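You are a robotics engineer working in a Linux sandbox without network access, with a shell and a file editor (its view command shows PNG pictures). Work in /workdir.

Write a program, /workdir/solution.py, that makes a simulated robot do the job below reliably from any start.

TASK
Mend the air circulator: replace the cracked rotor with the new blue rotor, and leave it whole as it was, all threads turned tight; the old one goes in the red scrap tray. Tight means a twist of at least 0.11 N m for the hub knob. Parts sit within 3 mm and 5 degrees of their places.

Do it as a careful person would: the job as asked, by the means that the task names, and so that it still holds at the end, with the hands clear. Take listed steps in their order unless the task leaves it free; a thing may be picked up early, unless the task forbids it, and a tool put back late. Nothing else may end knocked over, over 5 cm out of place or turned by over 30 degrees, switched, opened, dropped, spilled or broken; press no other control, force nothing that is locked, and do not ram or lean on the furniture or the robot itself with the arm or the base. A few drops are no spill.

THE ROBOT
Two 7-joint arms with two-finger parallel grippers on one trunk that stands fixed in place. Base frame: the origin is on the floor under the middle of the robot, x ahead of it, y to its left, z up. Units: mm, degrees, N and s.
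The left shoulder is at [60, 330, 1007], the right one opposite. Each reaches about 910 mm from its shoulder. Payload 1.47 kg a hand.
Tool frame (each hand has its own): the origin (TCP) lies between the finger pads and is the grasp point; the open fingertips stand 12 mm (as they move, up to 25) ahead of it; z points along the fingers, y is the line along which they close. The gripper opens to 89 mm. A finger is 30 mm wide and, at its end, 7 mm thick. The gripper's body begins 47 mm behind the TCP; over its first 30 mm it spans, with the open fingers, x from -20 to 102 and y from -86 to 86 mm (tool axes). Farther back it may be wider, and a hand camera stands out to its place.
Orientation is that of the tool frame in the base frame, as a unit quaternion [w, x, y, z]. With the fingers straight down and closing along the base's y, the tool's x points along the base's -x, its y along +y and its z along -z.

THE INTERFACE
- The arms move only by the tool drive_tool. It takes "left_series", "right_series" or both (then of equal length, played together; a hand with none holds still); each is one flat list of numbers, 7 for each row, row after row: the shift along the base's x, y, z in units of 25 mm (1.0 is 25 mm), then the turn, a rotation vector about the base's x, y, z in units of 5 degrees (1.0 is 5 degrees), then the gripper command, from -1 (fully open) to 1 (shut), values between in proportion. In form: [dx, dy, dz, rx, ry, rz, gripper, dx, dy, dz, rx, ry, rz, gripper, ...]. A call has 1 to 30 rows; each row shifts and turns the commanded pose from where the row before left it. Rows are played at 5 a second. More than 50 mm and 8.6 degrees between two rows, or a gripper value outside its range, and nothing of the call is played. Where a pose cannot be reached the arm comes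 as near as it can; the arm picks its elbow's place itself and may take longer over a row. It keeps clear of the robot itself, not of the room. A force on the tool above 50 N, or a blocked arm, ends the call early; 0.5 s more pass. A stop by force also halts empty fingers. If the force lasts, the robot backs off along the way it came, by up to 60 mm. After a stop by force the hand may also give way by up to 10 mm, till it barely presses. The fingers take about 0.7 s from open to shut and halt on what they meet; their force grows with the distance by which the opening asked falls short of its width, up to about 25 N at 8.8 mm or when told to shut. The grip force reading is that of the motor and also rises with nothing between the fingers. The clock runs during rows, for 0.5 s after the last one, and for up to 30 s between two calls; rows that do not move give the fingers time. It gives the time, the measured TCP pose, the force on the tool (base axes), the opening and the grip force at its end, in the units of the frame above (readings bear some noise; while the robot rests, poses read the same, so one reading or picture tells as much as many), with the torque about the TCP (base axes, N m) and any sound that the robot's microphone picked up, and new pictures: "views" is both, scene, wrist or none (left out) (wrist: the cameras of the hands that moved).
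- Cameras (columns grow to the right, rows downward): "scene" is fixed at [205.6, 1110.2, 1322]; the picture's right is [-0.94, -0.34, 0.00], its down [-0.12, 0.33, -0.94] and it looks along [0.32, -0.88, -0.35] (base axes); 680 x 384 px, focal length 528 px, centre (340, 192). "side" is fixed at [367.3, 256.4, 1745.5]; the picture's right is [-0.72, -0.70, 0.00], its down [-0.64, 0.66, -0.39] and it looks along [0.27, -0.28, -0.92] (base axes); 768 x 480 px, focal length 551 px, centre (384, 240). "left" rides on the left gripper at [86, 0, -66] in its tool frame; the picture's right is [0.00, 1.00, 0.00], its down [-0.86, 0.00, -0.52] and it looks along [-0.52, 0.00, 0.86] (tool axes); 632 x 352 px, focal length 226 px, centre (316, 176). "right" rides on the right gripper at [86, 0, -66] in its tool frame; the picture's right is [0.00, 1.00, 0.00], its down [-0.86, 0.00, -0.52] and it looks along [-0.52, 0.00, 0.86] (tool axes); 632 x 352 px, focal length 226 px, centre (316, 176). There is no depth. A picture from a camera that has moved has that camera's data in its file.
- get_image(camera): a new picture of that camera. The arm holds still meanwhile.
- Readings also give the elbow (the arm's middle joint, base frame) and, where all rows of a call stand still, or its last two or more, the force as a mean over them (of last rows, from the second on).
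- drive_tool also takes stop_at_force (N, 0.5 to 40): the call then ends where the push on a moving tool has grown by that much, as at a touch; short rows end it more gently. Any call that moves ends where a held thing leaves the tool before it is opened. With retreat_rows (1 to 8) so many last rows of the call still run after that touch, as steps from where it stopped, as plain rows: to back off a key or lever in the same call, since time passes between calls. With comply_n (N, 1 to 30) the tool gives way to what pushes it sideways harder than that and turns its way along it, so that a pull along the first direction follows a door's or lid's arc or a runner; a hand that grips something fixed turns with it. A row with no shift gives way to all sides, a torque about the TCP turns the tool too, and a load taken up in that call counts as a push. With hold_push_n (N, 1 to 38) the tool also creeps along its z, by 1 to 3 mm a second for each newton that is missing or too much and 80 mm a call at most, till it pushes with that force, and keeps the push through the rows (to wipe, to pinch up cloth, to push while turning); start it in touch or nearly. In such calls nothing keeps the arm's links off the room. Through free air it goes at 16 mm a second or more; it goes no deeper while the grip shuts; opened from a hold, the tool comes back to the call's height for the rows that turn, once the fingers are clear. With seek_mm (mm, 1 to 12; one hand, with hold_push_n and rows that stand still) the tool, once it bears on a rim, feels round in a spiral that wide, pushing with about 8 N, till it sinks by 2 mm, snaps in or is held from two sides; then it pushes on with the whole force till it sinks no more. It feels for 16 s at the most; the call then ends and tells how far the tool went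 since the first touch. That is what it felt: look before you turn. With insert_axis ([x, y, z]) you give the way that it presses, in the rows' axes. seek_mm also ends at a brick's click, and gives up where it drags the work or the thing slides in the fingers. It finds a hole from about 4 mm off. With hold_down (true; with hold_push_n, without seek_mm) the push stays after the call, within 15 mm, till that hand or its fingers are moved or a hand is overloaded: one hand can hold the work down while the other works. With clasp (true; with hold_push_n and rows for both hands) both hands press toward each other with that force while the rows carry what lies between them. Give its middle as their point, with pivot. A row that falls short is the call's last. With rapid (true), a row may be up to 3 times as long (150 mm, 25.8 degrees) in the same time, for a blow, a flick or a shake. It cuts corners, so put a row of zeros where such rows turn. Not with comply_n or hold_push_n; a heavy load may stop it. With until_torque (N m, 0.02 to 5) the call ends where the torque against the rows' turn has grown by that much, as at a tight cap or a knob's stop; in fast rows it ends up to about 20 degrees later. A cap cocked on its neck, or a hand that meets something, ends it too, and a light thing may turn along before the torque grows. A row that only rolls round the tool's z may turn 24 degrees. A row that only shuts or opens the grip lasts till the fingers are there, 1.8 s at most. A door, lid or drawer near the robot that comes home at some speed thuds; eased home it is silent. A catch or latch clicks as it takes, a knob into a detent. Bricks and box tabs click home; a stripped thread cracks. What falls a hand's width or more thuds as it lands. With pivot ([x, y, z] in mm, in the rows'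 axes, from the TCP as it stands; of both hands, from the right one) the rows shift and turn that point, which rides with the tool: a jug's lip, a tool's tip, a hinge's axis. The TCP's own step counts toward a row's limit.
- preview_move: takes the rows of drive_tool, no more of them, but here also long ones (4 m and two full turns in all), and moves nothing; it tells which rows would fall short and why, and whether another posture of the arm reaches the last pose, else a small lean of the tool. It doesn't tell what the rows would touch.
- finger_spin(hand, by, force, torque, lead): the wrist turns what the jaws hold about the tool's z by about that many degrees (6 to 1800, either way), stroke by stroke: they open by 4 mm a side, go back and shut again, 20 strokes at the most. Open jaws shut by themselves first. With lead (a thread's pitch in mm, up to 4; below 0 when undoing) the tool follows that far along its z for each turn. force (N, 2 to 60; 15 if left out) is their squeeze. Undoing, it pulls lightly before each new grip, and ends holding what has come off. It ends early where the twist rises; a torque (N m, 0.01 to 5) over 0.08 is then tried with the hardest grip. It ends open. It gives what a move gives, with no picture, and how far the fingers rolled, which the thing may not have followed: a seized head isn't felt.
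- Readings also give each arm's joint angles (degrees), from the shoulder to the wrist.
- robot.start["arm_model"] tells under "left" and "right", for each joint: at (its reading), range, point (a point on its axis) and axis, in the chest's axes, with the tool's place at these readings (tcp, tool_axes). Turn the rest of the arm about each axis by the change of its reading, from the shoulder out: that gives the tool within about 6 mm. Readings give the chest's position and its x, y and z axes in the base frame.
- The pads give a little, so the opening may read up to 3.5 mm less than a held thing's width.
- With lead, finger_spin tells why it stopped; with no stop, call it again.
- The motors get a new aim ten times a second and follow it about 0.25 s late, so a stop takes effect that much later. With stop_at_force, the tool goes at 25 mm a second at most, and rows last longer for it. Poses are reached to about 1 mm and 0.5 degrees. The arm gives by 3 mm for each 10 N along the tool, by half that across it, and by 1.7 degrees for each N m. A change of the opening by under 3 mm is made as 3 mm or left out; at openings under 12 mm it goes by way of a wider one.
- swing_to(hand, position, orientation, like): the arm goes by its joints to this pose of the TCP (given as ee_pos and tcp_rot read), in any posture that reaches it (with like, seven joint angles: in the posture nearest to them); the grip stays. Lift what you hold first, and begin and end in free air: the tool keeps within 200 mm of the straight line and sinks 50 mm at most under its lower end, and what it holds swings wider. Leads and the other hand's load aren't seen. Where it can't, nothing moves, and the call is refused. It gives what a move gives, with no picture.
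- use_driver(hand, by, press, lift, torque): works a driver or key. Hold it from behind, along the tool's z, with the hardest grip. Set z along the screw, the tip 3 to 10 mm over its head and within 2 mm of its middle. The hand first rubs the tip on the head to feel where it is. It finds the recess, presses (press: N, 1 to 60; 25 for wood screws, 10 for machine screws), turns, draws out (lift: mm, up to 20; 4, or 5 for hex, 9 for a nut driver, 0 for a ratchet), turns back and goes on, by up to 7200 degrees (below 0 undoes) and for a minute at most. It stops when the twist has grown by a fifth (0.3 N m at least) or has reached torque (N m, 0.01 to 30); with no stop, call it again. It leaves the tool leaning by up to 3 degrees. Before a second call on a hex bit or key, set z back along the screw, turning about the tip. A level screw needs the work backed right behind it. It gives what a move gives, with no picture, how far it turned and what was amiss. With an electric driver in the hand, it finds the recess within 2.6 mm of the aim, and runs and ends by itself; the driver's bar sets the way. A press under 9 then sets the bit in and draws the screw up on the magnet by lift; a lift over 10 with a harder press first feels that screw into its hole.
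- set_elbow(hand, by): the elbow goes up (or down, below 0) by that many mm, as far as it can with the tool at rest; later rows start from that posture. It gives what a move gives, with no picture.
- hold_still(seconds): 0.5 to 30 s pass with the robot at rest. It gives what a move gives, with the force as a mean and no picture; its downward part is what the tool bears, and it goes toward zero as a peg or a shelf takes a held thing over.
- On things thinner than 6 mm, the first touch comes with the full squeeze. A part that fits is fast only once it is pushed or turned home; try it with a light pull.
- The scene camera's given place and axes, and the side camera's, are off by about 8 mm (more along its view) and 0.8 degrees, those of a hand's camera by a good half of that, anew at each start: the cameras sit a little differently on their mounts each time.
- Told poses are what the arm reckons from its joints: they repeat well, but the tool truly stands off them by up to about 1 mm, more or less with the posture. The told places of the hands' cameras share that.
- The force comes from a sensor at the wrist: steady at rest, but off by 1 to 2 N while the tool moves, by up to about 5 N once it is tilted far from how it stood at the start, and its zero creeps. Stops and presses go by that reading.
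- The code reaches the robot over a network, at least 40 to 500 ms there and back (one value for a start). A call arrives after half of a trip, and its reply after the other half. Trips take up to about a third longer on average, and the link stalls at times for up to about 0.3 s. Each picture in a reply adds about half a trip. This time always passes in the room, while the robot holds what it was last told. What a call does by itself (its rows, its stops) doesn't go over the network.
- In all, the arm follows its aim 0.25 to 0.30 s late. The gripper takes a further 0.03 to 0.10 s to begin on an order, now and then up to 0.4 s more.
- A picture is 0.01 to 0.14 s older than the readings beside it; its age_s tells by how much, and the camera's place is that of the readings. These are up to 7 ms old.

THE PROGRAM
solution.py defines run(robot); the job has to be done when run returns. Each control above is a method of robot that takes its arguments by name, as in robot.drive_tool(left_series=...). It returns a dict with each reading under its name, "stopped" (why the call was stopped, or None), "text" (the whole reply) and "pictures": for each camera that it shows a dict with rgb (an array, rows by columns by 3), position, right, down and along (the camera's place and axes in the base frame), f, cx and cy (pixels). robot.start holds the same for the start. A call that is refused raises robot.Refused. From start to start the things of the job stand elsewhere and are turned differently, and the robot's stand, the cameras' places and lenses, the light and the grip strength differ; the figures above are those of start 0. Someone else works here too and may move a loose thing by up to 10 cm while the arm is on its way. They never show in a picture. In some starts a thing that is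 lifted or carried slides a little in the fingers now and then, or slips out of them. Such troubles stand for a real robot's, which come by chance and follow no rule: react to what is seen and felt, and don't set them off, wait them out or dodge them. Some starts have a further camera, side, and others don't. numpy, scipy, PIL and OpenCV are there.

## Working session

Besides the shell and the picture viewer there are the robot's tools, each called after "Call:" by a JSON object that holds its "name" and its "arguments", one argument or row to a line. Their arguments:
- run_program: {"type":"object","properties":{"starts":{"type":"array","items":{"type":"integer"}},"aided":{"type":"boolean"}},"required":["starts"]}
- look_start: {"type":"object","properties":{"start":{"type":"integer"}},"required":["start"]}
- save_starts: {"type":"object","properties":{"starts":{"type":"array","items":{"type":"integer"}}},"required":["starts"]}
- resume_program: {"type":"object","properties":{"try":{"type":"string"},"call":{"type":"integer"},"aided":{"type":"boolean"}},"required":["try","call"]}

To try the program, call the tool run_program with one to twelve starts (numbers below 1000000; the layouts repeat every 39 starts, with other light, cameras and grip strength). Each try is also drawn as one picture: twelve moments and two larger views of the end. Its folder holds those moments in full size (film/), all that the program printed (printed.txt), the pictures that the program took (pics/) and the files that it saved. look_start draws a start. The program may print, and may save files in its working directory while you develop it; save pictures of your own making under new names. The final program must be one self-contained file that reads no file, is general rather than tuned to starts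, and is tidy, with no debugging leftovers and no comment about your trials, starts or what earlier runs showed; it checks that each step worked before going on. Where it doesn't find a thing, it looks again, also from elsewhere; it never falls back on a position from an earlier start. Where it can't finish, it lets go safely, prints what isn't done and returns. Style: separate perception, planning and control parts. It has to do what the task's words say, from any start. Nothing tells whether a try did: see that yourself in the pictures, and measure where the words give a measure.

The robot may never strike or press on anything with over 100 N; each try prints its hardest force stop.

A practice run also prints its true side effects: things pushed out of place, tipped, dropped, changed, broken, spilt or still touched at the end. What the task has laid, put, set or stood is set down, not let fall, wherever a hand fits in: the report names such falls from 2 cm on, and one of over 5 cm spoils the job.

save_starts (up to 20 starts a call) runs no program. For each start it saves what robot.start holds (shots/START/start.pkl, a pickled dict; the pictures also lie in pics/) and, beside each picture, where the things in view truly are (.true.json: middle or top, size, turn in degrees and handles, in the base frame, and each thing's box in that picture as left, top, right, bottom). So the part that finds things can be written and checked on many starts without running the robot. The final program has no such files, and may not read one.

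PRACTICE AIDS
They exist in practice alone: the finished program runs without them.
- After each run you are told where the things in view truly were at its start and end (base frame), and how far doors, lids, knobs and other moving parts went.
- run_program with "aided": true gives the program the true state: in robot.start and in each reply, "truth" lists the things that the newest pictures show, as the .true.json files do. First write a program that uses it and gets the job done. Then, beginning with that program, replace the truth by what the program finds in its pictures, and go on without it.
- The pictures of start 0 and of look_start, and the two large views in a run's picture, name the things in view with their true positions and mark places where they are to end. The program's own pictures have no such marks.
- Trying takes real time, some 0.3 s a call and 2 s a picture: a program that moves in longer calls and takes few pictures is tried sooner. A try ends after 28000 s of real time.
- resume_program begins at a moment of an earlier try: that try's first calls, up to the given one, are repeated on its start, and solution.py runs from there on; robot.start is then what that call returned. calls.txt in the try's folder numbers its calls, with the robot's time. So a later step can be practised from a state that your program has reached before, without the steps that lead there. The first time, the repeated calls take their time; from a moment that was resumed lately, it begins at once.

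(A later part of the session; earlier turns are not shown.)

```bash
cd /workdir; cat dev/src/c_plan.py
```

```text
# ======================================================================================
# Planning: reach
# ======================================================================================

SHOULDERS = {"left": vec(60, 330, 1007), "right": vec(60, -330, 1007)}
UPPER_ARM, FOREARM, FOREARM_BEND, WRIST_BACK, WRIST_ASIDE = 297.7, 351.2, 12.7, 247.0, 76.0
Posture = namedtuple("Posture", "stretch bend roll")


def posture(side, pose):
    """With the elbow up: the span from shoulder to wrist, and the wrist's bend and roll."""
    x, y, z = pose.axes.T
    to_hub = pose.p - WRIST_BACK * z - SHOULDERS[side]
    forearm = to_hub / norm(to_hub)
    for _ in range(5):
        aside = forearm - (forearm @ z) * z
        aside /= norm(aside) + 1e-9
        span = to_hub - WRIST_ASIDE * aside
        stretch = norm(span)
        along = span / stretch
        over = UP - along[2] * along
        cosine = (FOREARM ** 2 + stretch ** 2 - UPPER_ARM ** 2) / (2 * FOREARM * stretch)
        dip = np.arccos(np.clip(cosine, -1, 1)) + np.radians(FOREARM_BEND)
        forearm = np.cos(dip) * along - np.sin(dip) * over / (norm(over) + 1e-9)
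    bend = np.degrees(np.arccos(np.clip(forearm @ z, -1, 1)))
    if aside[:2] @ to_hub[:2] < 0 and bend < 90:
        bend = -bend
    return Posture(stretch, bend, angle_of([aside @ x, -aside @ y]))


def strain(side, pose):
    """0 for an easy pose, growing toward the arm's limits, infinite beyond them."""
    stretch, bend, roll = posture(side, pose)
    shares = vec((stretch - 590) / 54, (300 - stretch) / 110, (45 - bend) / 30,
                 (bend - 115) / 35, (abs(roll) - 125) / 45)
    return np.inf if shares.max() > 1 else float((np.maximum(shares, 0) ** 2).sum())


def outward(side, point):
    return angle_of(point - SHOULDERS[side])


def unwound(side, pose):
    """The same pose, with its heading counted the way the wrist can turn to it."""
    ahead = outward(side, pose.p - WRIST_BACK * pose.axes[:, 2])
    return pose._replace(heading=wrap(pose.heading, ahead - posture(side, pose).roll))


# ======================================================================================
# Planning: where things are, and room for the hand
# ======================================================================================

def shell(centre, profile, spacing=5.0):
    """Points on a round thing, from the (radius, height) pairs of its outline."""
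    return np.vstack([ring(centre + z * UP, r, max(6, int(2 * np.pi * r / spacing)))
                      for r, z in profile])


def box_shell(half, heights, spacing=8.0):
    edge = np.arange(-half, half, spacing)
    side = np.array([(x, -half, z) for x in edge for z in heights])
    return np.vstack([side @ turned(90 * k).T for k in range(4)])


def lug_shells(heights):
    return [shell(lug, [(LUG_RADIUS, z) for z in heights] + [(6, heights[-1])], 3.0)
            for lug in LUGS]


SHELLS = {
    "motor": np.vstack([box_shell(62, [12], 4.0), shell(ORIGIN, [(4, SHAFT_TOP)]),
                        shell(ORIGIN, [(52, 25), (52, 45), (40, 60), (58, 76), (75, 81), (80, 91)], 8.0),
                        shell(ORIGIN, [(RIM_RADIUS, 101), (RIM_RADIUS, GUARD_SEAT)])]
                       + lug_shells([96, GUARD_SEAT])),
    "guard": np.vstack([shell(ORIGIN, [(RIM_RADIUS, RIM_HEIGHT), (84, 14), (82, 22), (80, 29),
                                       (70, 33), (55, 37), (40, 41), (BOSS_RADIUS, GUARD_HEIGHT),
                                       (10, GUARD_HEIGHT)])] + lug_shells([RIM_HEIGHT])),
    "rotor": shell(ORIGIN, [(ROTOR_RADIUS, 4), (ROTOR_RADIUS, 18), (55, 18), (38, 18),
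                            (HUB_RADIUS, HUB_HEIGHT), (8, HUB_HEIGHT)], 7.0),
    "knob": shell(ORIGIN, [(KNOB_RADIUS, 0), (KNOB_RADIUS, 11), (KNOB_RADIUS, KNOB_HEIGHT),
                           (5, KNOB_HEIGHT)]),
    "peg": shell(ORIGIN, [(SHANK_RADIUS, -PEG_SHANK), (PEG_RADIUS, 0), (PEG_RADIUS, 9),
                          (PEG_RADIUS, PEG_HEAD)], 4.0),
    "socket": shell(ORIGIN, [(SOCKET_RADIUS, 7), (SOCKET_RADIUS, SOCKET_HEIGHT)], 3.0),
    "tray": box_shell(TRAY_HALF, [16, TRAY_HEIGHT]),
}

# Where the parts sit on the circulator. The first lug is the one along its x.
SEATS = {"rotor": upright(ROTOR_SEAT * UP), "knob": upright(KNOB_SEAT * UP),
         "guard": upright(GUARD_SEAT * UP)}
LUG_SEATS = [upright(lug + PEG_SEAT * UP, angle_of(lug)) for lug in LUGS]


class Bench:
    """Where everything is: parts fitted to the circulator, and things on the board."""

    def __init__(self, board, fan):
        self.board, self.fan = board, fan
        self.fitted = {"old rotor": SEATS["rotor"], "knob": SEATS["knob"], "guard": SEATS["guard"],
                       **dict(zip(PEGS, LUG_SEATS))}
        self.loose = {}
        self.astray = set()   # things that were not where they should be

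    def frames(self):
        return {"motor": self.fan, **self.loose,
                **{name: self.fan.carry(seat) for name, seat in self.fitted.items()}}

    def remove(self, name):
        self.fitted.pop(name, None)
        self.loose.pop(name, None)

    def room(self, without=None, reserved=()):
        things = [(name, frame) for name, frame in self.frames().items() if name != without]
        return Room(self.board, things + list(reserved))

    def empty(self, seats):
        """Those of these seats that have no peg in them."""
        pegs = [frame.p for name, frame in self.frames().items() if name in PEGS]
        return [seat for seat in seats if all(norm(seat.p - peg) > 8 for peg in pegs)]

    def lugs(self):
        return [self.fan.carry(seat) for seat in LUG_SEATS]

    def sockets(self):
        return [upright(frame.p + SOCKET_HEIGHT * UP) for name, frame in self.loose.items()
                if kind_of(name) == "socket"]


class Room:
    """What the hand has to keep clear of: things, the board, and the leaflet behind it."""

    def __init__(self, board, things):
        self.board = board
        self.points = np.vstack([frame.point(SHELLS[kind_of(name)]) for name, frame in things])
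        self.top = self.points[:, 2].max()

    def gap(self, pose, opening):
        """The least gap round the hand beyond what it wants; below 0 it does not fit."""
        low, high, wanted = hand_boxes(opening)
        axes = pose.axes
        corners = pose.p + box_corners(low, high) @ axes.T
        x, _, z = np.moveaxis(self.board.local(corners), -1, 0)
        leaflet = (BOARD_HALF[0] + 25 - x) * 0.9 + z * 0.42
        gap = (np.minimum(z, leaflet).min(axis=1) - wanted).min()
        local = (self.points - pose.p) @ axes
        local = local[((local > low.min(0) - 30) & (local < high.max(0) + 30)).all(axis=1)]
        if len(local):
            outside = np.maximum(np.maximum(low[:, None] - local, local - high[:, None]), 0)
            gap = min(gap, (norm(outside).min(axis=1) - wanted).min())
        return min(gap, 25.0)

    def gap_round(self, foot, radius, height=np.inf):
        """The least gap round an upright cylinder."""
        offset = self.points - foot
        aside = np.maximum(norm(offset[:, :2]) - radius, 0)
        over = np.maximum(np.maximum(-offset[:, 2], offset[:, 2] - height), 0)
        return np.hypot(aside, over).min()

    def cruising_height(self, depth=0.0):
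        """How high the TCP passes over everything with a load that hangs this deep."""
        return self.top + 18 + max(depth, 32.0)


# ======================================================================================
# Planning: grips, and the ways to and from them
# ======================================================================================

class Way(namedtuple("Way", "cost grip free aside high")):
    """The poses that lead out from a grip: straight up till free, aside, and on high."""

    def shifted(self, by):
        return Way(self.cost, *(pose.shifted(by) for pose in self[1:]))


NO_WAY = Way(np.inf, None, None, None, None)
PITCHES = (0, 8, 15)
PEG_PITCHES = (0, -10, 10, -17, 15, 20, -24, -30, -36, -42)
LYING_PITCH = 60.0


def cheapest(ways):
    return min(ways, key=lambda way: way.cost, default=NO_WAY)


def bounds(name, frame):
    """The foot, radius and height of an upright cylinder round a part."""
    points = frame.point(SHELLS[kind_of(name)])
    middle = frame.point(PARTS[kind_of(name)].height / 2 * UP)
    low = min(points[:, 2].min(), frame.p[2])
    return vec(*middle[:2], low), norm((points - middle)[:, :2]).max(), points[:, 2].max() - low


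def way_out(side, room, name, frame, grip, rise, limit=np.inf):
    """The best way out for a hand that holds, at `grip`, a part that is at `frame`."""
    grip, opening = unwound(side, grip), PARTS[kind_of(name)].opening
    effort = strain(side, grip)
    if effort >= limit:
        return NO_WAY
    free = grip.raised(rise)
    snug = min(room.gap(grip.toward(free, share), opening) for share in np.linspace(0, 1, 2 + int(rise / 30)))
    if snug < 0:
        return NO_WAY
    foot, radius, height = bounds(name, frame)
    best = NO_WAY._replace(cost=limit)
    for back, up in ((0, 30), (25, 45), (45, 35), (65, 25)):
        aside = free.shifted(up * UP - back * np.sign(grip.pitch or -1) * bearing(grip.heading))
        high = aside.at_height(max(room.cruising_height(grip.p[2] - foot[2]), aside.p[2]))
        cost = max(effort, strain(side, aside), strain(side, high)) + back / 100
        cost += max(0, 1 - snug / 2) ** 2
        if cost >= best.cost:
            continue
        path = [free.toward(aside, share) for share in (0.5, 1)]
        path += [aside.toward(high, share) for share in np.linspace(0, 1, 7)[1:-1]]
        gap = min(min(room.gap(pose, opening),
                      room.gap_round(foot + pose.p - grip.p, radius, height) - 5) for pose in path)
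        cost += max(0, 1 - gap / 8) ** 2
        if gap >= 0 and cost < best.cost:
            best = Way(cost, grip, free, aside, high)
    return best if best.grip else NO_WAY


def best_way(side, room, name, places, rise):
    """The best way among (frame of the part, grip) pairs; an easy wrist counts a little."""
    best = NO_WAY
    for frame, grip in sorted(places, key=lambda place: abs(posture(side, place[1]).roll)):
        extra = abs(posture(side, grip).roll) / 900
        way = way_out(side, room, name, frame, grip, rise, best.cost - extra)
        best = cheapest([best, way._replace(cost=way.cost + extra)])
    return best


def rise_from(room, name, frame):
    """How far a part must go straight up till it is free, and the fingers are over it."""
    part = PARTS[kind_of(name)]
    if kind_of(name) == "peg":
        return PEG_SHANK + 6
    beside = room.points[norm((room.points - frame.p)[:, :2]) < part.radius + 5, 2]
    return max(part.height - part.tips + 7, beside.max(initial=0) - frame.p[2] + 8)


def grip_on(name, frame, heading, pitch):
    """The pose that holds a part that stands upright."""
    part, pose = PARTS[kind_of(name)], Pose(frame.p, heading, pitch)
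    tips = (part.tips + 0.1 * abs(pitch)) * UP
    if kind_of(name) == "peg":
        tips = tips + 7 * np.sin(np.radians(pitch)) * bearing(heading)
    return pose.shifted(tips - fingertip(part.width) * pose.axes[:, 2])


def headings_at(room, name, frame):
    """The headings that suit a grip on a part, or on a peg in its seat."""
    if name == "guard":   # the camera between two lugs, so that it sees both
        return frame.yaw + vec(60, 180, 300)
    if kind_of(name) == "peg" and frame.p[2] > room.board.p[2] + ROTOR_SEAT:   # along the lug
        return frame.yaw + vec(0, -6, 6, 180, 174, 186)
    return np.arange(0.0, 360, 15)


def way_to_grip(side, room, name, frame, pitch):
    """The best way to grip an upright part with this pitch."""
    places = [(frame, grip_on(name, frame, heading, pitch))
              for heading in headings_at(room, name, frame)]
    return best_way(side, room, name, places, rise_from(room, name, frame))


def holding(held, frame):
    """The pose in which a part that sits in the hand at `held` stands upright at `frame`."""
    axis = held.axes[:, 2]
    pose = Pose(ORIGIN, 0.0, angle_of([-axis[2], axis[0]]))
    pose = pose._replace(heading=frame.yaw - pose.frame.carry(held).yaw)
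    return pose._replace(p=frame.p - pose.axes @ held.p)


def way_to_put(side, room, name, held, frame, period):
    """The best way to put a held part at `frame`, turned by any multiple of `period`;
    without a period, by any angle."""
    if period:
        yaws = frame.yaw + np.arange(0, 360, period)
    else:
        yaws = headings_at(room, name, frame) - holding(held, upright(frame.p)).heading
    places = [(upright(frame.p, yaw), holding(held, upright(frame.p, yaw))) for yaw in yaws]
    return best_way(side, room, name, places, rise_from(room, name, frame))


# ======================================================================================
# Planning: who carries a part, and where it waits
# ======================================================================================

Carry = namedtuple("Carry", "cost side pitch")


def plan_carry(room, name, source, target, sides):
    """The arm and pitch with which a part goes best from one place to another."""
    best = Carry(np.inf, None, None)
    for side, pitch in itertools.product(sides, PEG_PITCHES if name in PEGS else PITCHES):
        cost = abs(pitch) / 60
        for frame in (target, source):
            if cost < best.cost:
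                cost += way_to_grip(side, room, name, frame, pitch).cost
        if cost < best.cost:
            best = Carry(cost, side, pitch)
    return best


def free_spots(room, name, near, yaws):
    """Frames on the board with room for a part, each with a cost: the nearer and the
    roomier, the lower."""
    discs, footing = [(ORIGIN, PARTS[kind_of(name)].radius)], (50.0, 50.0)
    if name == "guard":
        discs = [(ORIGIN, RIM_RADIUS)] + [(lug, LUG_RADIUS) for lug in LUGS]
        footing = (RIM_RADIUS + 4, 65.0)
    half = np.subtract(BOARD_HALF, footing)
    spots = room.board.point(list(itertools.product(np.linspace(-half[0], half[0], 11),
                                                    np.linspace(-half[1], half[1], 49), [0])))
    plan, found = cKDTree(room.points[:, :2]), []
    for yaw in yaws:
        gaps = np.min([plan.query((spots + turned(yaw) @ middle)[:, :2])[0] - radius
                       for middle, radius in discs], axis=0)
        costs = norm(spots - near) / 400 + np.maximum(1 - gaps / 45, 0) ** 2 + abs(yaw - yaws[0]) / 200
        found += [(cost, upright(spot, yaw)) for cost, spot in zip(costs[gaps > 10], spots[gaps > 10])]
    return sorted(found, key=lambda pair: pair[0])


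def plan_spot(room, name, frame, sides):
    """A free spot for the part at `frame` to stand, in easy reach of all these arms; or None."""
    def effort(side, spot):
        raised = upright(spot.p + 80 * UP)
        return min(pitch / 30 + strain(side, grip_on(name, raised, outward(side, spot.p), pitch))
                   for pitch in PITCHES)

    yaws = frame.yaw + (vec(0, -30, 30, 60) if name == "guard" else vec(0))
    spots = [(cost + sum(effort(side, spot) for side in sides), spot)
             for cost, spot in free_spots(room, name, frame.p, yaws)[:500]]
    for cost, spot in sorted(spots, key=lambda pair: pair[0])[:25]:
        if cost < np.inf and all(any(way_to_grip(side, room, name, spot, pitch).cost < 1.2
                                     for pitch in PITCHES) for side in sides):
            return spot
    return None


# ======================================================================================
# Planning: parts that lie on their sides
# ======================================================================================

def lying_grip(name, frame, heading, pitch):
    """The pose that holds a lying part, with the fingers just off the board."""
    part, pose = PARTS[kind_of(name)], Pose(frame.point(9.3 * UP), heading, pitch)
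    tips = (2.2 + 15 * abs(np.sin(np.radians(pitch))) - part.radius) * UP
    return pose.shifted(tips - fingertip(part.width) * pose.axes[:, 2])


def way_to_raise(side, room, name, frame):
    """The way to grip a lying part from behind, so that the hand can stand it up."""
    return way_out(side, room, name, frame, lying_grip(name, frame, foot_heading(frame), LYING_PITCH), 26)


def way_to_shift(side, room, name, frame):
    """The way to grip a lying part from above, so that it can be laid elsewhere."""
    places = [(frame, lying_grip(name, frame, foot_heading(frame) + turn, pitch))
              for turn in (0, 180) for pitch in (0, 15, -15, 30, -30, 45)]
    return cheapest(way._replace(cost=way.cost + abs(way.grip.pitch) / 60)
                    for way in (way_out(side, room, name, *place, 26) for place in places) if way.grip)


def plan_bed(room, name, near, side):
    """A free spot to lay a part so that this arm can raise it again; or None."""
    for _, spot in free_spots(room, name, near, [0])[:400:3]:
        beds = [lying(name, spot.p, outward(side, spot.p) + turn) for turn in (-110, -80, 80, 110)]
        costs = [way_to_raise(side, room, name, bed).cost for bed in beds]
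        if min(costs) < 0.5:
            return beds[int(np.argmin(costs))]
    return None


def way_to_lay(side, room, name, held, bed):
    """The way to lay a held part on its bed, as flat as the hand can tip it."""
    stand = holding(held, upright(ORIGIN)).pitch
    if abs(stand) > 44:   # it lies across the fingers already
        poses = [Pose(ORIGIN, foot_heading(bed) + 90 + 90 * np.sign(stand), stand - 90 * np.sign(stand))]
    else:
        poses = [Pose(ORIGIN, foot_heading(bed), min(stand + 90, LYING_PITCH))]
    places = []
    for pose in poses:
        frame = pose.frame.carry(held)
        fingers = pose.frame.point([(x, 0, fingertip(PARTS[kind_of(name)].width)) for x in (-15, 15)])
        low = min(frame.point(SHELLS[kind_of(name)])[:, 2].min(), fingers[:, 2].min() - 2)
        shift = vec(*(bed.p - frame.p)[:2], room.board.p[2] - low)
        places.append((frame._replace(p=frame.p + shift), pose.shifted(shift)))
    return best_way(side, room, name, places, 26)


# ======================================================================================
# Planning: where to look from
# ======================================================================================

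PARKING = {"left": Pose(vec(380, 480, 1110), 0, 25), "right": Pose(vec(380, -450, 1110), 0, 25)}


def view_pose(side, room, target, distance, turn, pitch):
    """A pose whose camera sees `target` from about this far, above the fingers in the
    picture. `turn` is the heading, counted from the way out from the shoulder."""
    ahead = outward(side, target)
    best, least = None, np.inf
    for back, nearer, less in itertools.product((0, 30, 60, 100), (0, 35, 70, 105, -40, -80),
                                                (1, 0.85, 0.7)):
        cost = back / 100 + abs(nearer) / 120 + (1 - less) * 2
        if cost >= least:
            continue
        pose = Pose(target, ahead + turn * less, pitch)
        sight = Pose(target, pose.heading, pitch - CAMERA_LEAN + 6).axes[:, 2]
        pose = pose.shifted(-(distance + back) * sight - pose.axes @ CAMERA_AT
                            - nearer * bearing(ahead))
        cost += strain(side, pose)
        above = pose.at_height(max(pose.p[2], room.cruising_height()))
        if cost < least and strain(side, above) < np.inf and all(
                room.gap(pose.toward(above, share), OPEN) > 15 for share in (0, 0.33, 0.67)):
            best, least = unwound(side, pose), cost
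    return best
```

```bash
cd /workdir; cat dev/src/d_ctrl.py dev/src/e_skill.py
```

```text
# ======================================================================================
# Control: one arm
# ======================================================================================

ELBOW_UP = [0, 0, 0, 100, 0, 80, 0]


class Arm:
    """Moves one hand to poses, and keeps its latest readings."""

    def __init__(self, robot, side):
        self.robot, self.side = robot, side
        self.camera = Camera()
        self.reply = robot.start
        self.opening = self.width
        self.load = None   # the part that it carries
        self.held = None   # that part's frame in the hand
        self.way = None    # the way by which it came down to a grip
        self.adopt()

    def reading(self, name):
        return np.array(self.reply[f"{self.side}_{name}"], float)

    @property
    def frame(self):
        w, x, y, z = self.reading("tcp_rot")
        return Frame(self.reading("ee_pos"), Rotation.from_quat([x, y, z, w]).as_matrix())

    @property
    def width(self):
        return float(self.reading("width"))

    def heard(self, sound):
        return any(line.startswith("heard") and sound in line
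                   for line in self.reply["text"].splitlines())

    def adopt(self):
        """Take the measured pose as the commanded one."""
        self.aim = self.frame
        self.pose = unwound(self.side, Pose.nearest(self.aim))

    def call(self, name, **arguments):
        try:
            self.reply = getattr(self.robot, name)(**arguments)
        except self.robot.Refused as refusal:
            raise Trouble(f"{name} was refused: {refusal}") from refusal
        return self.reply["stopped"] or ""

    def look(self):
        picture = self.robot.get_image(camera=self.side)["pictures"][self.side]
        return View(picture, self.camera, self.frame, self.width)

    def swing(self, pose):
        x, y, z, w = Rotation.from_matrix(pose.axes).as_quat()
        stopped = self.call("swing_to", hand=self.side, position=pose.p.tolist(),
                            orientation=[w, x, y, z], like=ELBOW_UP)
        self.adopt()
        if stopped:
            raise Trouble(stopped)

    def rows_through(self, poses, pace):
        """The rows that lead through these poses; the last becomes the commanded pose."""
        rows = []
        for pose in poses:
            pose = unwound(self.side, pose)
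            if norm(pose.p - self.aim.p) < 0.05 and pose[1:] == self.pose[1:]:
                continue
            turn = np.hypot(pose.heading - self.pose.heading, pose.pitch - self.pose.pitch)
            count = int(np.ceil(max(norm(pose.p - self.aim.p) / pace, turn / 8, 1)))
            start = self.aim
            slack = rotation_vector(start.axes @ self.pose.axes.T)
            for share in np.arange(1, count + 1) / count:
                axes = rotation(slack * (1 - share)) @ self.pose.toward(pose, share).axes
                step = Frame(start.p + share * (pose.p - start.p), axes)
                rows.append([*(step.p - self.aim.p) / 25,
                             *rotation_vector(step.axes @ self.aim.axes.T) / 5])
                self.aim = step
            self.pose = pose
        return rows

    def drive(self, poses=(), opening=None, rest=0, pace=35.0, **options):
        """Go through poses, then rest for some rows. Tells whether a touch ended it."""
        if opening is not None:
            self.opening = opening
        grip = float(np.clip(1 - 2 * self.opening / OPEN, -1, 1))
        rows = self.rows_through(poses, pace) + [[0.0] * 6] * rest
        for first in range(0, len(rows), 30):
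            series = [float(x) for row in rows[first:first + 30] for x in (*row, grip)]
            stopped = self.call("drive_tool", **{f"{self.side}_series": series}, **options)
            if stopped:
                break
        if stopped or "comply_n" in options or "hold_push_n" in options:
            self.adopt()
        if "left the tool" in stopped:
            raise Slipped(f"the {self.side} hand lost what it held")
        if stopped and "as much as was asked" not in stopped and "seek_mm" not in options:
            raise Trouble(stopped)
        return bool(stopped)

    def move(self, *poses, opening=None, pace=35.0, within=2.0):
        """Go through free air, and make up for what the arm is off at the end."""
        self.drive(poses, opening, pace=pace)
        for _ in range(3):
            off = self.frame.p - self.aim.p
            if norm(off) < within:
                self.aim = self.aim._replace(p=self.aim.p + 0.3 * off)
                return
            self.aim = self.frame
            self.drive(poses[-1:], pace=pace)
        if norm(self.frame.p - self.aim.p) > 3:
            self.adopt()
            raise Trouble(f"the {self.side} arm does not get to its pose")

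    def lower(self, pose, force=4.0):
        """Go to a pose by feel, slowly toward the end. Tells whether it touched on the way."""
        rest = norm(pose.p - self.pose.p)
        marks = [*np.arange(rest - 5, 14, -5), *np.arange(min(rest, 14) - 1.75, 0, -1.75), 0]
        return self.drive([pose.toward(self.pose, mark / max(rest, 1e-6)) for mark in marks],
                          stop_at_force=force)

    def press(self, force, **options):
        """Push straight down with this force."""
        self.drive(rest=8, hold_push_n=force, insert_axis=[0, 0, -1], **options)

    def shut(self):
        self.drive(opening=0.0, rest=2)
        self.adopt()

    def open(self, opening):
        self.drive(opening=opening, rest=2)

    def spin(self, by, **options):
        """Turn the held knob along its thread. Tells why that ended."""
        stopped = self.call("finger_spin", hand=self.side, by=by, force=25,
                            lead=float(np.copysign(THREAD_PITCH, by)), **options)
        self.adopt()
        return stopped or self.reply["text"]

    def back_out(self):
        """Leave by the way it came."""
        if self.way:
            poses = [self.pose.at_height(self.way.free.p[2]), self.way.aside, self.way.high]
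            poses = [pose._replace(heading=self.pose.heading, pitch=self.pose.pitch)
                     for pose in poses if pose.p[2] > self.pose.p[2] + 1]
            self.drive(poses, pace=20.0)
            self.way = None

    def travel(self, room, *poses, opening=None):
        """Go over the top of everything to the first pose, and on through the others."""
        self.back_out()
        depth = self.frame.p[2] - bounds(self.load, self.frame.carry(self.held))[0][2] if self.load else 0
        level = room.cruising_height(depth)
        start, end = (pose.at_height(max(pose.p[2], level)) for pose in (self.pose, poses[0]))
        across = [pose._replace(pitch=10.0) for pose in (start, end) if pose.pitch > 40]
        self.move(start, *across, end, *poses, opening=opening)


# ======================================================================================
# Control: finding, taking and putting things
# ======================================================================================

SURVEY = [("right", Pose(vec(430, -250, 1130), 0, 35)), ("left", Pose(vec(380, 380, 1130), 0, 35)),
          ("right", Pose(vec(430, -50, 1130), 0, 35))]
ROUND_ABOUT = ((0, 28), (75, 10), (145, 5), (-75, 10), (-145, 5))   # turns and pitches


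def best_of(fits):
    """The frame of the best sound fit; or None."""
    fits = [found for found in fits if sound(found)]
    return max(fits, key=lambda found: found.share * found.count).frame if fits else None


class Hands:
    """Both arms at the bench. One works at a time, the other waits out of its way."""

    def __init__(self, robot):
        self.arms = {side: Arm(robot, side) for side in SHOULDERS}
        self.bench = None

    # ---------------------------------------------------------------- getting started

    def survey(self):
        """Find the board and what stands on it, and calibrate the camera that works there."""
        views = {side: [] for side in self.arms}
        for side, pose in SURVEY:
            arm = self.arms[side]
            arm.swing(pose)
            views[side].append(arm.look())
        every = views["right"] + views["left"]
        board = find_board(every)
        if not board:
            raise Trouble("the job board is not in sight")
        for side in views:
            views[side][0].balance(board)
        board = fit(views["right"][-1], PIECES["board"], board, 15, vec(20, 20, 20, 0.02, 0.02, 5)).frame
        bench = Bench(board, None)
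        bench.fan = best_of(found for view in every for found in find_fan(view, bench.fitted, board, 0))
        if not bench.fan:
            raise Trouble("the circulator is not in sight")
        for name in ("new rotor", "tray"):
            frame = best_of(found for view in every for found in find_loose(view, name, board, 0))
            if frame:
                bench.loose[name] = frame
            else:
                bench.astray.add(name)
        self.bench = bench
        side = plan_carry(bench.room("guard"), "guard", *[bench.frames()["guard"]] * 2, SHOULDERS).side
        if not side:
            raise Trouble("the circulator is out of reach")
        self.calibrate_at_fan(self.use(side), views[side])
        return side

    def views_round(self, arm, target, distance):
        room = self.bench.room()
        for turn, pitch in ROUND_ABOUT:
            pose = view_pose(arm.side, room, target, distance, turn, pitch)
            if pose:
                arm.travel(room, pose, opening=OPEN)
                yield arm.look()

    def calibrate_at_fan(self, arm, far_views):
        bench = self.bench
        views = list(self.views_round(arm, bench.fan.point(SHAFT_TOP * UP), 230))
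        row = find_sockets(far_views + views, bench.board)
        things = [(fan_pieces(bench.fitted), bench.fan)] + ([(PIECES["sockets"], row)] if row else [])
        sightings = [(view, index) for index in range(len(things)) for view in views + far_views]
        frames, shares = calibrate(arm.camera, sightings, things, 15)
        if len(views) < 3 or min(shares[:len(views)]) < 0.33:
            raise Trouble("the pictures of the circulator do not agree")
        arm.camera.calibrated = True
        rise = (frames[0].p[2] - bench.board.p[2]) * UP
        bench.fan, bench.board = frames[0], bench.board._replace(p=bench.board.p + rise)
        bench.loose = {name: upright(frame.p + rise, frame.yaw) for name, frame in bench.loose.items()}
        for name, step in (("right socket", -1), ("middle socket", 0), ("left socket", 1)) if row else ():
            bench.loose[name] = frames[1].carry(upright(vec(0, SOCKET_SPACING * step, 0)))

    def calibrate_at(self, arm, name):
        frame = self.bench.frames()[name]
        views = list(self.views_round(arm, frame.point(25 * UP), 190))
        frames, shares = calibrate(arm.camera, [(view, 0) for view in views], [(pieces_of(name), frame)], 0.3)
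        if len(views) < 3 or min(shares) < 0.33:
            self.bench.astray.add(name)
            raise Trouble(f"the pictures of the {name} do not agree")
        arm.camera.calibrated = True
        if name in self.bench.loose:
            self.bench.loose[name] = frames[0]

    def use(self, side):
        """The arm on this side, with the other one parked."""
        for arm in self.arms.values():
            if arm.side != side:
                self.park(arm)
        return self.arms[side]

    def park(self, arm):
        if norm(arm.pose.p - PARKING[arm.side].p) > 20:
            arm.travel(self.bench.room(), PARKING[arm.side])

    # ---------------------------------------------------------------- seeing

    def see(self, view, name, reach=5.0):
        """Correct where a thing is from a picture; it has to be about where it was."""
        bench = self.bench
        if name in bench.fitted or name == "motor":
            found = fit(view, fan_pieces(bench.fitted), bench.fan, reach)
            if not sound(found):
                bench.astray.add("motor")
                raise Trouble("the circulator is not where it was")
            bench.fan = upright(vec(*found.frame.p[:2], bench.board.p[2]), found.frame.yaw)
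            if name in ("motor", "guard"):
                return bench.frames()[name]
            reach = 2.5
        frame = bench.frames()[name]
        found = fit(view, pieces_of(name)[:1 if name in PEGS and frame.tilt < 45 else None], frame, reach)
        if not sound(found):
            bench.astray.add(name)
            raise Trouble(f"the {name} is not where it was")
        seen = Frame(vec(*found.frame.p[:2], frame.p[2]), found.frame.axes)
        if name in bench.loose:
            bench.loose[name] = seen
        return seen

    def see_held(self, arm):
        """Look how the load sits in the hand. Gives the picture, with the load left out."""
        view = arm.look()
        found = fit_held(view, arm.load, arm.held)
        if sound(found):
            arm.held = view.tool.relate(found.frame)
        view.cover(view.tool.carry(arm.held).point(SHELLS[kind_of(arm.load)]))
        return view

    def lookouts(self, near):
        """Pictures from above `near`, then from all round it and over the whole board."""
        board = self.bench.board
        targets = [(near, 260, 0, 28)] + [(board.point((0, y, 0)), 380, 0, 30) for y in (-260, 0, 260)]
        targets += [(target, 280, turn, 0) for target in (near, self.bench.fan.p) for turn in (80, -80, 150, -150)]
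        for target, distance, turn, pitch in targets:
            sides = sorted(self.arms, key=lambda side: norm(target - SHOULDERS[side])
                           + 250 * (not self.arms[side].camera.calibrated))
            for side in sides:
                room = self.bench.room()
                pose = None if self.arms[side].load else view_pose(side, room, target, distance, turn, pitch)
                if pose:
                    arm = self.use(side)
                    arm.travel(room, pose, opening=OPEN)
                    yield arm.look()
                    break

    def search(self, name):
        """Look for a thing that has gone astray."""
        bench = self.bench
        last = bench.frames().get(name, bench.board)
        others = [frame.p for other, frame in bench.frames().items()
                  if other != name and kind_of(other) == kind_of(name) == "peg"]
        for view in self.lookouts(last.p):
            if name == "motor":
                frame = best_of(find_fan(view, bench.fitted, bench.board, last.yaw))
                bench.fan = frame or bench.fan
            elif name in bench.fitted:
                frame = best_of([fit(view, pieces_of(name), last)])
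            else:
                frame = best_of(found for found in find_loose(view, name, bench.board, last.yaw)
                                if all(norm(found.frame.p - other) > 15 for other in others))
                if frame:
                    bench.loose[name] = frame
            if frame:
                bench.astray.remove(name)
                return
        raise Trouble(f"the {name} is nowhere to be seen")

    def recover(self):
        """After a trouble: note what a hand has lost, and take the hands out of the work."""
        for arm in self.arms.values():
            if arm.load and arm.width < PARTS[kind_of(arm.load)].width / 2:
                frame = arm.frame.carry(arm.held)
                self.bench.loose[arm.load] = upright(vec(*frame.p[:2], self.bench.board.p[2]), frame.yaw)
                self.bench.astray.add(arm.load)
                arm.load = None
            if not arm.load and arm.opening == 0:
                arm.open(max(arm.width + 12, 30))
            arm.back_out()

    # ---------------------------------------------------------------- taking

    def carrier(self, name):
        return next((arm for arm in self.arms.values() if arm.load == name), None)

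    def grasp(self, arm, name, way):
        """Come down this way, look once more, and shut the fingers on a part."""
        if not way.grip:
            raise Trouble(f"the {arm.side} hand cannot get at the {name}")
        part, room, planned = PARTS[kind_of(name)], self.bench.room(), self.bench.frames()[name]
        over = 26 if planned.tilt > 45 else part.height - part.tips + 7
        arm.travel(room, way.high, way.aside, opening=part.opening)
        arm.way = way
        if arm.drive([way.free, way.grip.raised(over)], pace=5.0, stop_at_force=8):
            self.bench.astray.add(name)
            raise Trouble(f"something is in the way of the hand at the {name}")
        seen = self.see(arm.look(), name, 8)
        arm.way = way = way.shifted(seen.p - planned.p)
        arm.move(way.grip.raised(over))
        if arm.drive([way.grip], pace=4.0, stop_at_force=5):
            self.bench.astray.add(name)
            raise Trouble(f"the fingers have come down on something at the {name}")
        before = arm.frame
        arm.shut()
        if abs(arm.width - part.width) > 3:
            self.bench.astray.add(name)
            raise Trouble(f"the fingers have not got the {name}")
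        arm.held = before.relate(seen)
        arm.held = arm.held._replace(p=arm.held.p - (arm.held.point(part.height / 2 * UP)[1]) * vec(0, 1, 0))

    def lift(self, arm, name):
        """Draw the gripped part straight up till it is free."""
        seat = self.bench.fitted.get(name)
        start = arm.pose
        stuck = False
        try:
            stuck = arm.drive([start.at_height(arm.way.free.p[2])], pace=5.0, stop_at_force=16)
        finally:
            if not stuck:
                self.bench.remove(name)
                arm.load = name
        if stuck:
            arm.lower(start)
            raise Trouble(f"the {name} does not come free")

    def take(self, name, side, pitch):
        """Take up a part that stands upright."""
        arm = self.use(side)
        if not arm.camera.calibrated:
            self.calibrate_at(arm, name)
        self.grasp(arm, name, way_to_grip(side, self.bench.room(name), name, self.bench.frames()[name], pitch))
        self.lift(arm, name)
        return arm

    # ---------------------------------------------------------------- putting

    def arrive(self, arm, way):
        """Bring the load down this way, as far as `aside`."""
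        if not way.grip:
            raise Trouble(f"the {arm.side} hand cannot get the {arm.load} to its place")
        arm.travel(self.bench.room(), way.high, way.aside)
        arm.way = way

    def let_go(self, arm, seat=None):
        """Open the hand on its load, which is then loose, or fitted at `seat`."""
        name, frame = arm.load, arm.frame.carry(arm.held)
        arm.load = None
        if seat:
            self.bench.fitted[name] = seat
        else:
            self.bench.loose[name] = frame
        arm.open(PARTS[kind_of(name)].opening)
        arm.move(arm.pose.raised(26))

    def set_down(self, arm, spot):
        """Stand the load on the board."""
        name = arm.load
        way = way_to_put(arm.side, self.bench.room(), name, arm.held, spot, 360 if name == "guard" else None)
        self.arrive(arm, way)
        yaw = way.grip.frame.carry(arm.held).yaw
        view = self.see_held(arm)
        if spot.p[2] > self.bench.board.p[2] + TRAY_FLOOR / 2:
            spot = self.see(view, "tray", 12).carry(upright(TRAY_FLOOR * UP))
        spot = upright(spot.p, yaw)
        pose = holding(arm.held, spot)
        arm.way = way = way.shifted(pose.p - way.grip.p)
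        arm.move(pose.shifted(way.free.p - way.grip.p))
        if not arm.lower(pose.raised(-6), 3.0) or arm.pose.p[2] > pose.p[2] + 7:
            raise Trouble(f"the {name} does not come to stand")
        self.let_go(arm)
        self.bench.loose[name] = spot
        self.see(arm.look(), name)

    def line_up(self, arm, seat, period):
        """Bring the load over its seat on the circulator. Gives the pose that seats it."""
        bench, name = self.bench, arm.load
        way = way_to_put(arm.side, bench.room(), name, arm.held, bench.fan.carry(seat), period)
        self.arrive(arm, way)
        turn = way.grip.frame.carry(arm.held).yaw - bench.fan.yaw
        view = self.see_held(arm)
        if name != "guard":   # the guard hides the motor
            self.see(view, "motor")
        target = upright(bench.fan.carry(seat).p, bench.fan.yaw + turn)
        if name in PEGS:
            hole = fit(view, PIECES["peg hole"], target, 2.5)
            target = target._replace(p=vec(*hole.frame.p[:2], target.p[2])) if sound(hole) else target
        return self.hover(arm, target)

    def hover(self, arm, target):
        pose = holding(arm.held, target)
        arm.way = way = arm.way.shifted(pose.p - arm.way.grip.p)
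        arm.move(pose.shifted(way.free.p - way.grip.p), within=1.0)
        return pose

    def insert(self, arm, pose, entry, force):
        """Feed the load into or onto its seat, which it meets `entry` mm above `pose`.
        Gives how many mm short of it the load is left."""
        def short():
            return arm.frame.p[2] - pose.p[2]

        arm.move(pose.raised(min(entry + 5, arm.pose.p[2] - pose.p[2])), within=1.0)
        touched = arm.drive([pose.raised(-3)], pace=2.0, stop_at_force=4)
        if touched and short() > entry - 2:
            arm.press(8, seek_mm=4)
        if touched and entry - 2 > short() > 1.0 or force > 10 and short() < entry - 2:
            arm.press(force, comply_n=2)
        return short()
```

```bash
cd /workdir; cat dev/src/f_job.py dev/dbg.py
```

```text
# ======================================================================================
# The job
# ======================================================================================

TRIES = 6
TIGHT = 0.22   # N m for the hub knob: twice the least that counts as tight


class Job:
    """The steps of the repair. Each goes on from wherever a trouble has left things."""

    def __init__(self, robot):
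        self.hands = Hands(robot)
        self.lead = None        # the arm that works at the circulator
        self.spots = {}         # the spots that are kept free for guard and old rotor
        self.rotor_seat = SEATS["rotor"]

    @property
    def bench(self):
        return self.hands.bench

    def steps(self):
        return [("find the things", self.find_things),
                *[(f"take out the {peg}", partial(self.take_out_peg, peg)) for peg in PEGS[::-1]],
                ("take off the guard", partial(self.set_aside, "guard")),
                ("unscrew the knob", self.unscrew_knob),
                ("take off the old rotor", partial(self.set_aside, "old rotor")),
                ("fit the new rotor", self.fit_rotor),
                ("screw the knob tight", self.screw_knob),
                ("fit the guard", self.fit_guard),
                *[(f"press home the {peg}", partial(self.fit_peg, peg)) for peg in PEGS],
                ("put the old rotor in the scrap tray", self.scrap_rotor)]

    def attempt(self, title, step):
        for _ in range(TRIES):
            try:
                if self.lead:
                    self.hands.recover()
                    for name in sorted(self.bench.astray):
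                        self.hands.search(name)
                step()
                return True
            except Trouble as trouble:
                print(f"{title}: {trouble}")
        return False

    # ---------------------------------------------------------------- helpers

    def find_things(self):
        self.lead = self.hands.survey()
        bench = self.bench
        rotor = plan_spot(bench.room(), "old rotor", bench.fan, SHOULDERS)
        guard = plan_spot(bench.room(reserved=[("old rotor", rotor)] if rotor else ()),
                          "guard", bench.fan, [self.lead])
        self.spots = {name: spot for name, spot in (("old rotor", rotor), ("guard", guard)) if spot and guard}

    def rooms(self, name):
        """The room for a part that is to wait: first with the kept spots left free."""
        kept = [(other, spot) for other, spot in self.spots.items()
                if other != name and other in self.bench.fitted]
        return self.bench.room(name, kept), self.bench.room(name)

    def spot_for(self, name, frame, choices):
        for sides, room in itertools.product(choices, self.rooms(name)):
            spot = plan_spot(room, name, frame, sides)
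            if spot:
                return spot
        raise Trouble(f"there is no room for the {name}")

    def take_for(self, name, target, sides):
        """The arm that holds a part, after taking it up so that it can go to `target`."""
        arm = self.hands.carrier(name)
        if arm:
            return arm
        carry = plan_carry(self.bench.room(name), name, self.bench.frames()[name], target, sides)
        if not carry.side:
            raise Trouble(f"no arm can bring the {name} to its place")
        return self.hands.take(name, carry.side, carry.pitch)

    def fetch(self, name, target, sides):
        """Like take_for; a part that these arms cannot get is handed over on the board."""
        if not self.hands.carrier(name):
            frame = self.bench.frames()[name]
            if plan_carry(self.bench.room(name), name, frame, target, sides).cost > 1.8:
                spot = self.spot_for(name, frame, [SHOULDERS])
                self.hands.set_down(self.take_for(name, spot, SHOULDERS), spot)
        return self.take_for(name, target, sides)

    # ---------------------------------------------------------------- taking apart

    def take_out_peg(self, peg):
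        """To the socket that suits it; where none does, flat onto the board."""
        bench, hands = self.bench, self.hands
        if peg in bench.loose:
            return
        arm, room = hands.carrier(peg), bench.room(peg)
        sockets = bench.empty(bench.sockets())
        if not arm:
            lug = bench.frames()[peg]
            carry = min((plan_carry(room, peg, lug, socket, [self.lead]) for socket in sockets),
                        default=Carry(np.inf, None, None), key=lambda carry: carry.cost)
            if carry.cost > SOCKET_COST:
                carry = min((Carry(way_to_grip(self.lead, room, peg, lug, pitch).cost + abs(pitch + 30) / 30,
                                   self.lead, pitch) for pitch in PEG_PITCHES), key=lambda carry: carry.cost)
            arm = hands.take(peg, carry.side, carry.pitch)
        ways = [(way_to_put(arm.side, room, peg, arm.held, socket, None), socket) for socket in sockets]
        way, socket = min(ways, key=lambda pair: pair[0].cost, default=(NO_WAY, None))
        if way.cost > SOCKET_COST or not self.stand_in_socket(arm, way, socket):
            self.lay_down(arm)

    def stand_in_socket(self, arm, way, socket):
        hands = self.hands
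        hands.arrive(arm, way)
        yaw = way.grip.frame.carry(arm.held).yaw
        found = fit(hands.see_held(arm), PIECES["socket"], upright(socket.p - SOCKET_HEIGHT * UP), 4)
        socket = upright(vec(*(found.frame if sound(found) else socket).p[:2], socket.p[2]), yaw)
        if hands.insert(arm, hands.hover(arm, socket), PEG_SHANK, 8) > 5:
            return False
        peg = arm.load
        hands.let_go(arm)
        self.bench.loose[peg] = socket
        hands.see(arm.look(), peg)
        return True

    def lay_down(self, arm):
        name, hands = arm.load, self.hands
        beds = (plan_bed(room, name, arm.pose.p, self.lead) for room in self.rooms(name))
        bed = next(filter(None, beds), None)
        if not bed:
            raise Trouble(f"there is no room to lay the {name}")
        way = way_to_lay(arm.side, self.bench.room(), name, arm.held, bed)
        hands.arrive(arm, way)
        arm.move(way.free)
        if not arm.lower(way.grip.raised(-6), 3.0):
            raise Trouble(f"the {name} does not come down on the board")
        hands.let_go(arm)
        self.bench.loose[name] = bed
        self.bench.astray.add(name)
        hands.search(name)

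    def set_aside(self, name):
        bench = self.bench
        if name in bench.loose:
            return
        if name == "old rotor" and name in bench.fitted:
            self.rotor_seat = bench.fitted[name]
        frame = bench.fan.carry(SEATS[kind_of(name)])
        choices = [SHOULDERS, [self.lead]] if name == "old rotor" else [[self.lead]]
        spot = self.spot_for(name, frame, choices)
        self.hands.set_down(self.take_for(name, spot, [self.lead]), spot)

    def unscrew_knob(self):
        bench, hands = self.bench, self.hands
        if "knob" in bench.fitted:
            arm = hands.use(self.lead)
            hands.grasp(arm, "knob", way_to_grip(arm.side, bench.room("knob"), "knob", bench.frames()["knob"], 0))
            if not any("come off" in arm.spin(-1800) for _ in range(4)):
                raise Trouble("the knob does not come off its thread")
            arm.opening = 0.0
            arm.way = arm.way.shifted(arm.pose.p - arm.way.grip.p)
            hands.lift(arm, "knob")
        self.set_aside("knob")

    # ---------------------------------------------------------------- putting together

    def fit_rotor(self):
        bench, hands = self.bench, self.hands
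        if "new rotor" not in bench.fitted:
            arm = self.fetch("new rotor", bench.fan.carry(self.rotor_seat), [self.lead])
            pose = hands.line_up(arm, self.rotor_seat, 90)
            if hands.insert(arm, pose, SHAFT_TOP - ROTOR_SEAT, 8) > 3:
                raise Trouble("the rotor does not go down the shaft")
            hands.let_go(arm, bench.fan.relate(arm.frame.carry(arm.held))._replace(p=self.rotor_seat.p))
            hands.see(arm.look(), "new rotor")

    def screw_knob(self):
        bench, hands = self.bench, self.hands
        start = upright((KNOB_SEAT + THREAD_LENGTH) * UP)
        arm = self.fetch("knob", bench.fan.carry(start), [self.lead])
        pose = hands.line_up(arm, start, None)
        if hands.insert(arm, pose, SHAFT_TOP - start.p[2], 6) > 2:
            raise Trouble("the knob does not go onto the shaft")
        arm.load, bench.fitted["knob"] = None, SEATS["knob"]
        if not any("rose to the torque" in arm.spin(1800, torque=TIGHT) for _ in range(4)):
            raise Trouble("the knob does not get tight")
        arm.opening = PARTS["knob"].opening
        arm.back_out()

    def fit_guard(self):
        bench, hands = self.bench, self.hands
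        if "guard" in bench.fitted:
            return
        if not hands.carrier("guard"):
            arm = hands.use(self.lead)
            arm.travel(bench.room(), view_pose(arm.side, bench.room(), bench.fan.point(GUARD_SEAT * UP), 200, 0, 20),
                       opening=OPEN)
            hands.see(arm.look(), "motor")
        arm = self.fetch("guard", bench.fan.carry(SEATS["guard"]), [self.lead])
        pose = hands.line_up(arm, SEATS["guard"], 360)
        if hands.insert(arm, pose, 4.6, 8) > 1.5:
            raise Trouble("the guard does not sit down on the motor")
        hands.let_go(arm, SEATS["guard"])
        hands.see(arm.look(), "guard")

    def fit_peg(self, peg):
        bench, hands = self.bench, self.hands
        if peg in bench.fitted:
            return
        seat = LUG_SEATS[PEGS.index(peg)]
        if peg in bench.loose and bench.loose[peg].tilt > 45:
            arm = hands.use(self.lead)
            hands.grasp(arm, peg, way_to_raise(arm.side, bench.room(peg), peg, bench.loose[peg]))
            hands.lift(arm, peg)
        arm = self.take_for(peg, bench.fan.carry(seat), [self.lead])
        pose = hands.line_up(arm, seat, None)
        if hands.insert(arm, pose, PEG_SHANK - 1, 20) > 2:
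            raise Trouble("the peg does not snap home")
        hands.let_go(arm, seat)
        hands.see(arm.look(), peg)

    def scrap_rotor(self):
        floor = self.bench.loose["tray"].carry(upright(TRAY_FLOOR * UP))
        self.hands.set_down(self.fetch("old rotor", floor, SHOULDERS), floor)

    def finish(self):
        for arm in self.hands.arms.values():
            self.hands.park(arm)


SOCKET_COST = 2.0


def run(robot):
    job = Job(robot)
    steps = job.steps()
    for done, (title, step) in enumerate(steps):
        if not job.attempt(title, step):
            print("Not done: " + "; ".join(title for title, _ in steps[done:]))
            break
    else:
        print("The circulator is mended.")
    job.attempt("clear the hands", job.finish)


# ---- development logging
import pickle as _pk, sys as _sys, traceback as _tb
_LOG=open('log.txt','w',buffering=1); _SN=[]; _TR={}; _ST={'t':0,'job':None}
def _log(*a): print(f"{_ST['t']:6.1f}",*a,file=_LOG)
def _r(v,n=1): return np.round(np.array(v,float),n).tolist()
def _caller(k=2,n=3):
    f=_sys._getframe(k); o=[]
    while f and len(o)<n:
        if not f.f_code.co_name.startswith(('_','<')): o.append(f.f_code.co_name)
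        f=f.f_back
    return '<'.join(o)
def _look(self):
    r=self.robot.get_image(camera=self.side); p=r['pictures'][self.side]; v=View(p,self.camera,self.frame,self.width); v.index=len(_SN)
    d=dict(p); d.update(name=f'{len(_SN)} {_caller()}',tool=tuple(self.frame),width=self.width,truth=r.get('truth',[]),side=self.side,mount=self.camera.mount.copy(),cast=self.camera.cast.copy(),fits=[],t=_ST['t'],load=self.load); _SN.append(d); v.rec=d
    _log('LOOK',d['name']); return v
Arm.look=_look
_NAMES={'guard':('wire guard',None),'motor':('circulator motor',None),'peg':('guard peg',2.5),'knob':('hub knob',11),'new rotor':('new blue rotor',15),'old rotor':('cracked rotor',15)}
_fit=fit
def fit(view,pieces,guess,*a,**k):
    f=_fit(view,pieces,guess,*a,**k)
    key=next((n for n,p in PIECES.items() if pieces[0] is p[0]),'fan'); c=_caller(2,2)
    view.rec['fits'].append((key,[tuple(p) for p in pieces],tuple(f.frame),tuple(guess),f.share,f.count,c))
    if 'find_' in c and f.share<.3 or key=='socket' and 'find_' in c: return f
    e=''
    tn,h=_NAMES.get(key,(None,None)); fr=f.frame
    if key in('fan','motor'): tn='circulator motor'; mid=fr.point((14,0,65))
    elif key=='guard': mid=fr.point((14,0,28))
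    elif tn: mid=fr.point((0,0,h))
    ts=[t for t in view.rec['truth'] if t['name']==tn]
    if ts:
        t=min(ts,key=lambda t:norm(t['centre']-mid)); per={'peg':0,'knob':0,'new rotor':90,'old rotor':90}.get(key,120)
        e=f"err {_r(mid-t['centre'])}"+(f" yaw {wrap(fr.yaw-t['yaw']-90,0,per):.1f}" if per else '')+f" tilt {fr.tilt:.1f}/{t['tilt']}"
    _log('   fit',key,c,f'{f.share:.2f}/{f.count}','moved',_r(f.frame.p-guess.p),round(norm(rotation_vector(f.frame.axes@guess.axes.T)),1),e); return f
_call=Arm.call
def _call2(self,name,**k):
    s=_call(self,name,**k); r=self.reply; _ST['t']=r['time']
    extra=[x[:110] for x in r['text'].split('\n') if not x.startswith(('left_','right_','time','chest','left joints','right joints'))]
    o={n:v for n,v in k.items() if not n.endswith('series') and n not in('hand','like','orientation','position','insert_axis')}
    po=Pose.nearest(self.frame)
    _log(self.side[0],_caller(2,4),o or '',_r(po.p),_r(po[1:],0),'F',_r(self.reading('contact_force'),0),'w',self.width,[x.replace("the force on the tool changed by as much as was asked","TOUCH").split('; the comm')[0] for x in extra] or '')
    return s
Arm.call=_call2
_att=Job.attempt
def _attempt(self,title,step):
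    _log('=====',title); _ST['job']=self
    def st():
        try: step()
        except Trouble as t: _log('!!!!!',t); raise
    return _att(self,title,st)
Job.attempt=_attempt
_cal=calibrate
def calibrate(camera,*a):
    fr,sh=_cal(camera,*a); _log('CAL',_r(camera.mount,2),[_r(f.p) for f in fr],_r(sh,2)); return fr,sh
_run=run
def run(robot):
    try: _run(robot)
    except Exception: print(_tb.format_exc()[-900:])
    finally: _pk.dump(_SN,open('snaps.pkl','wb'))
```

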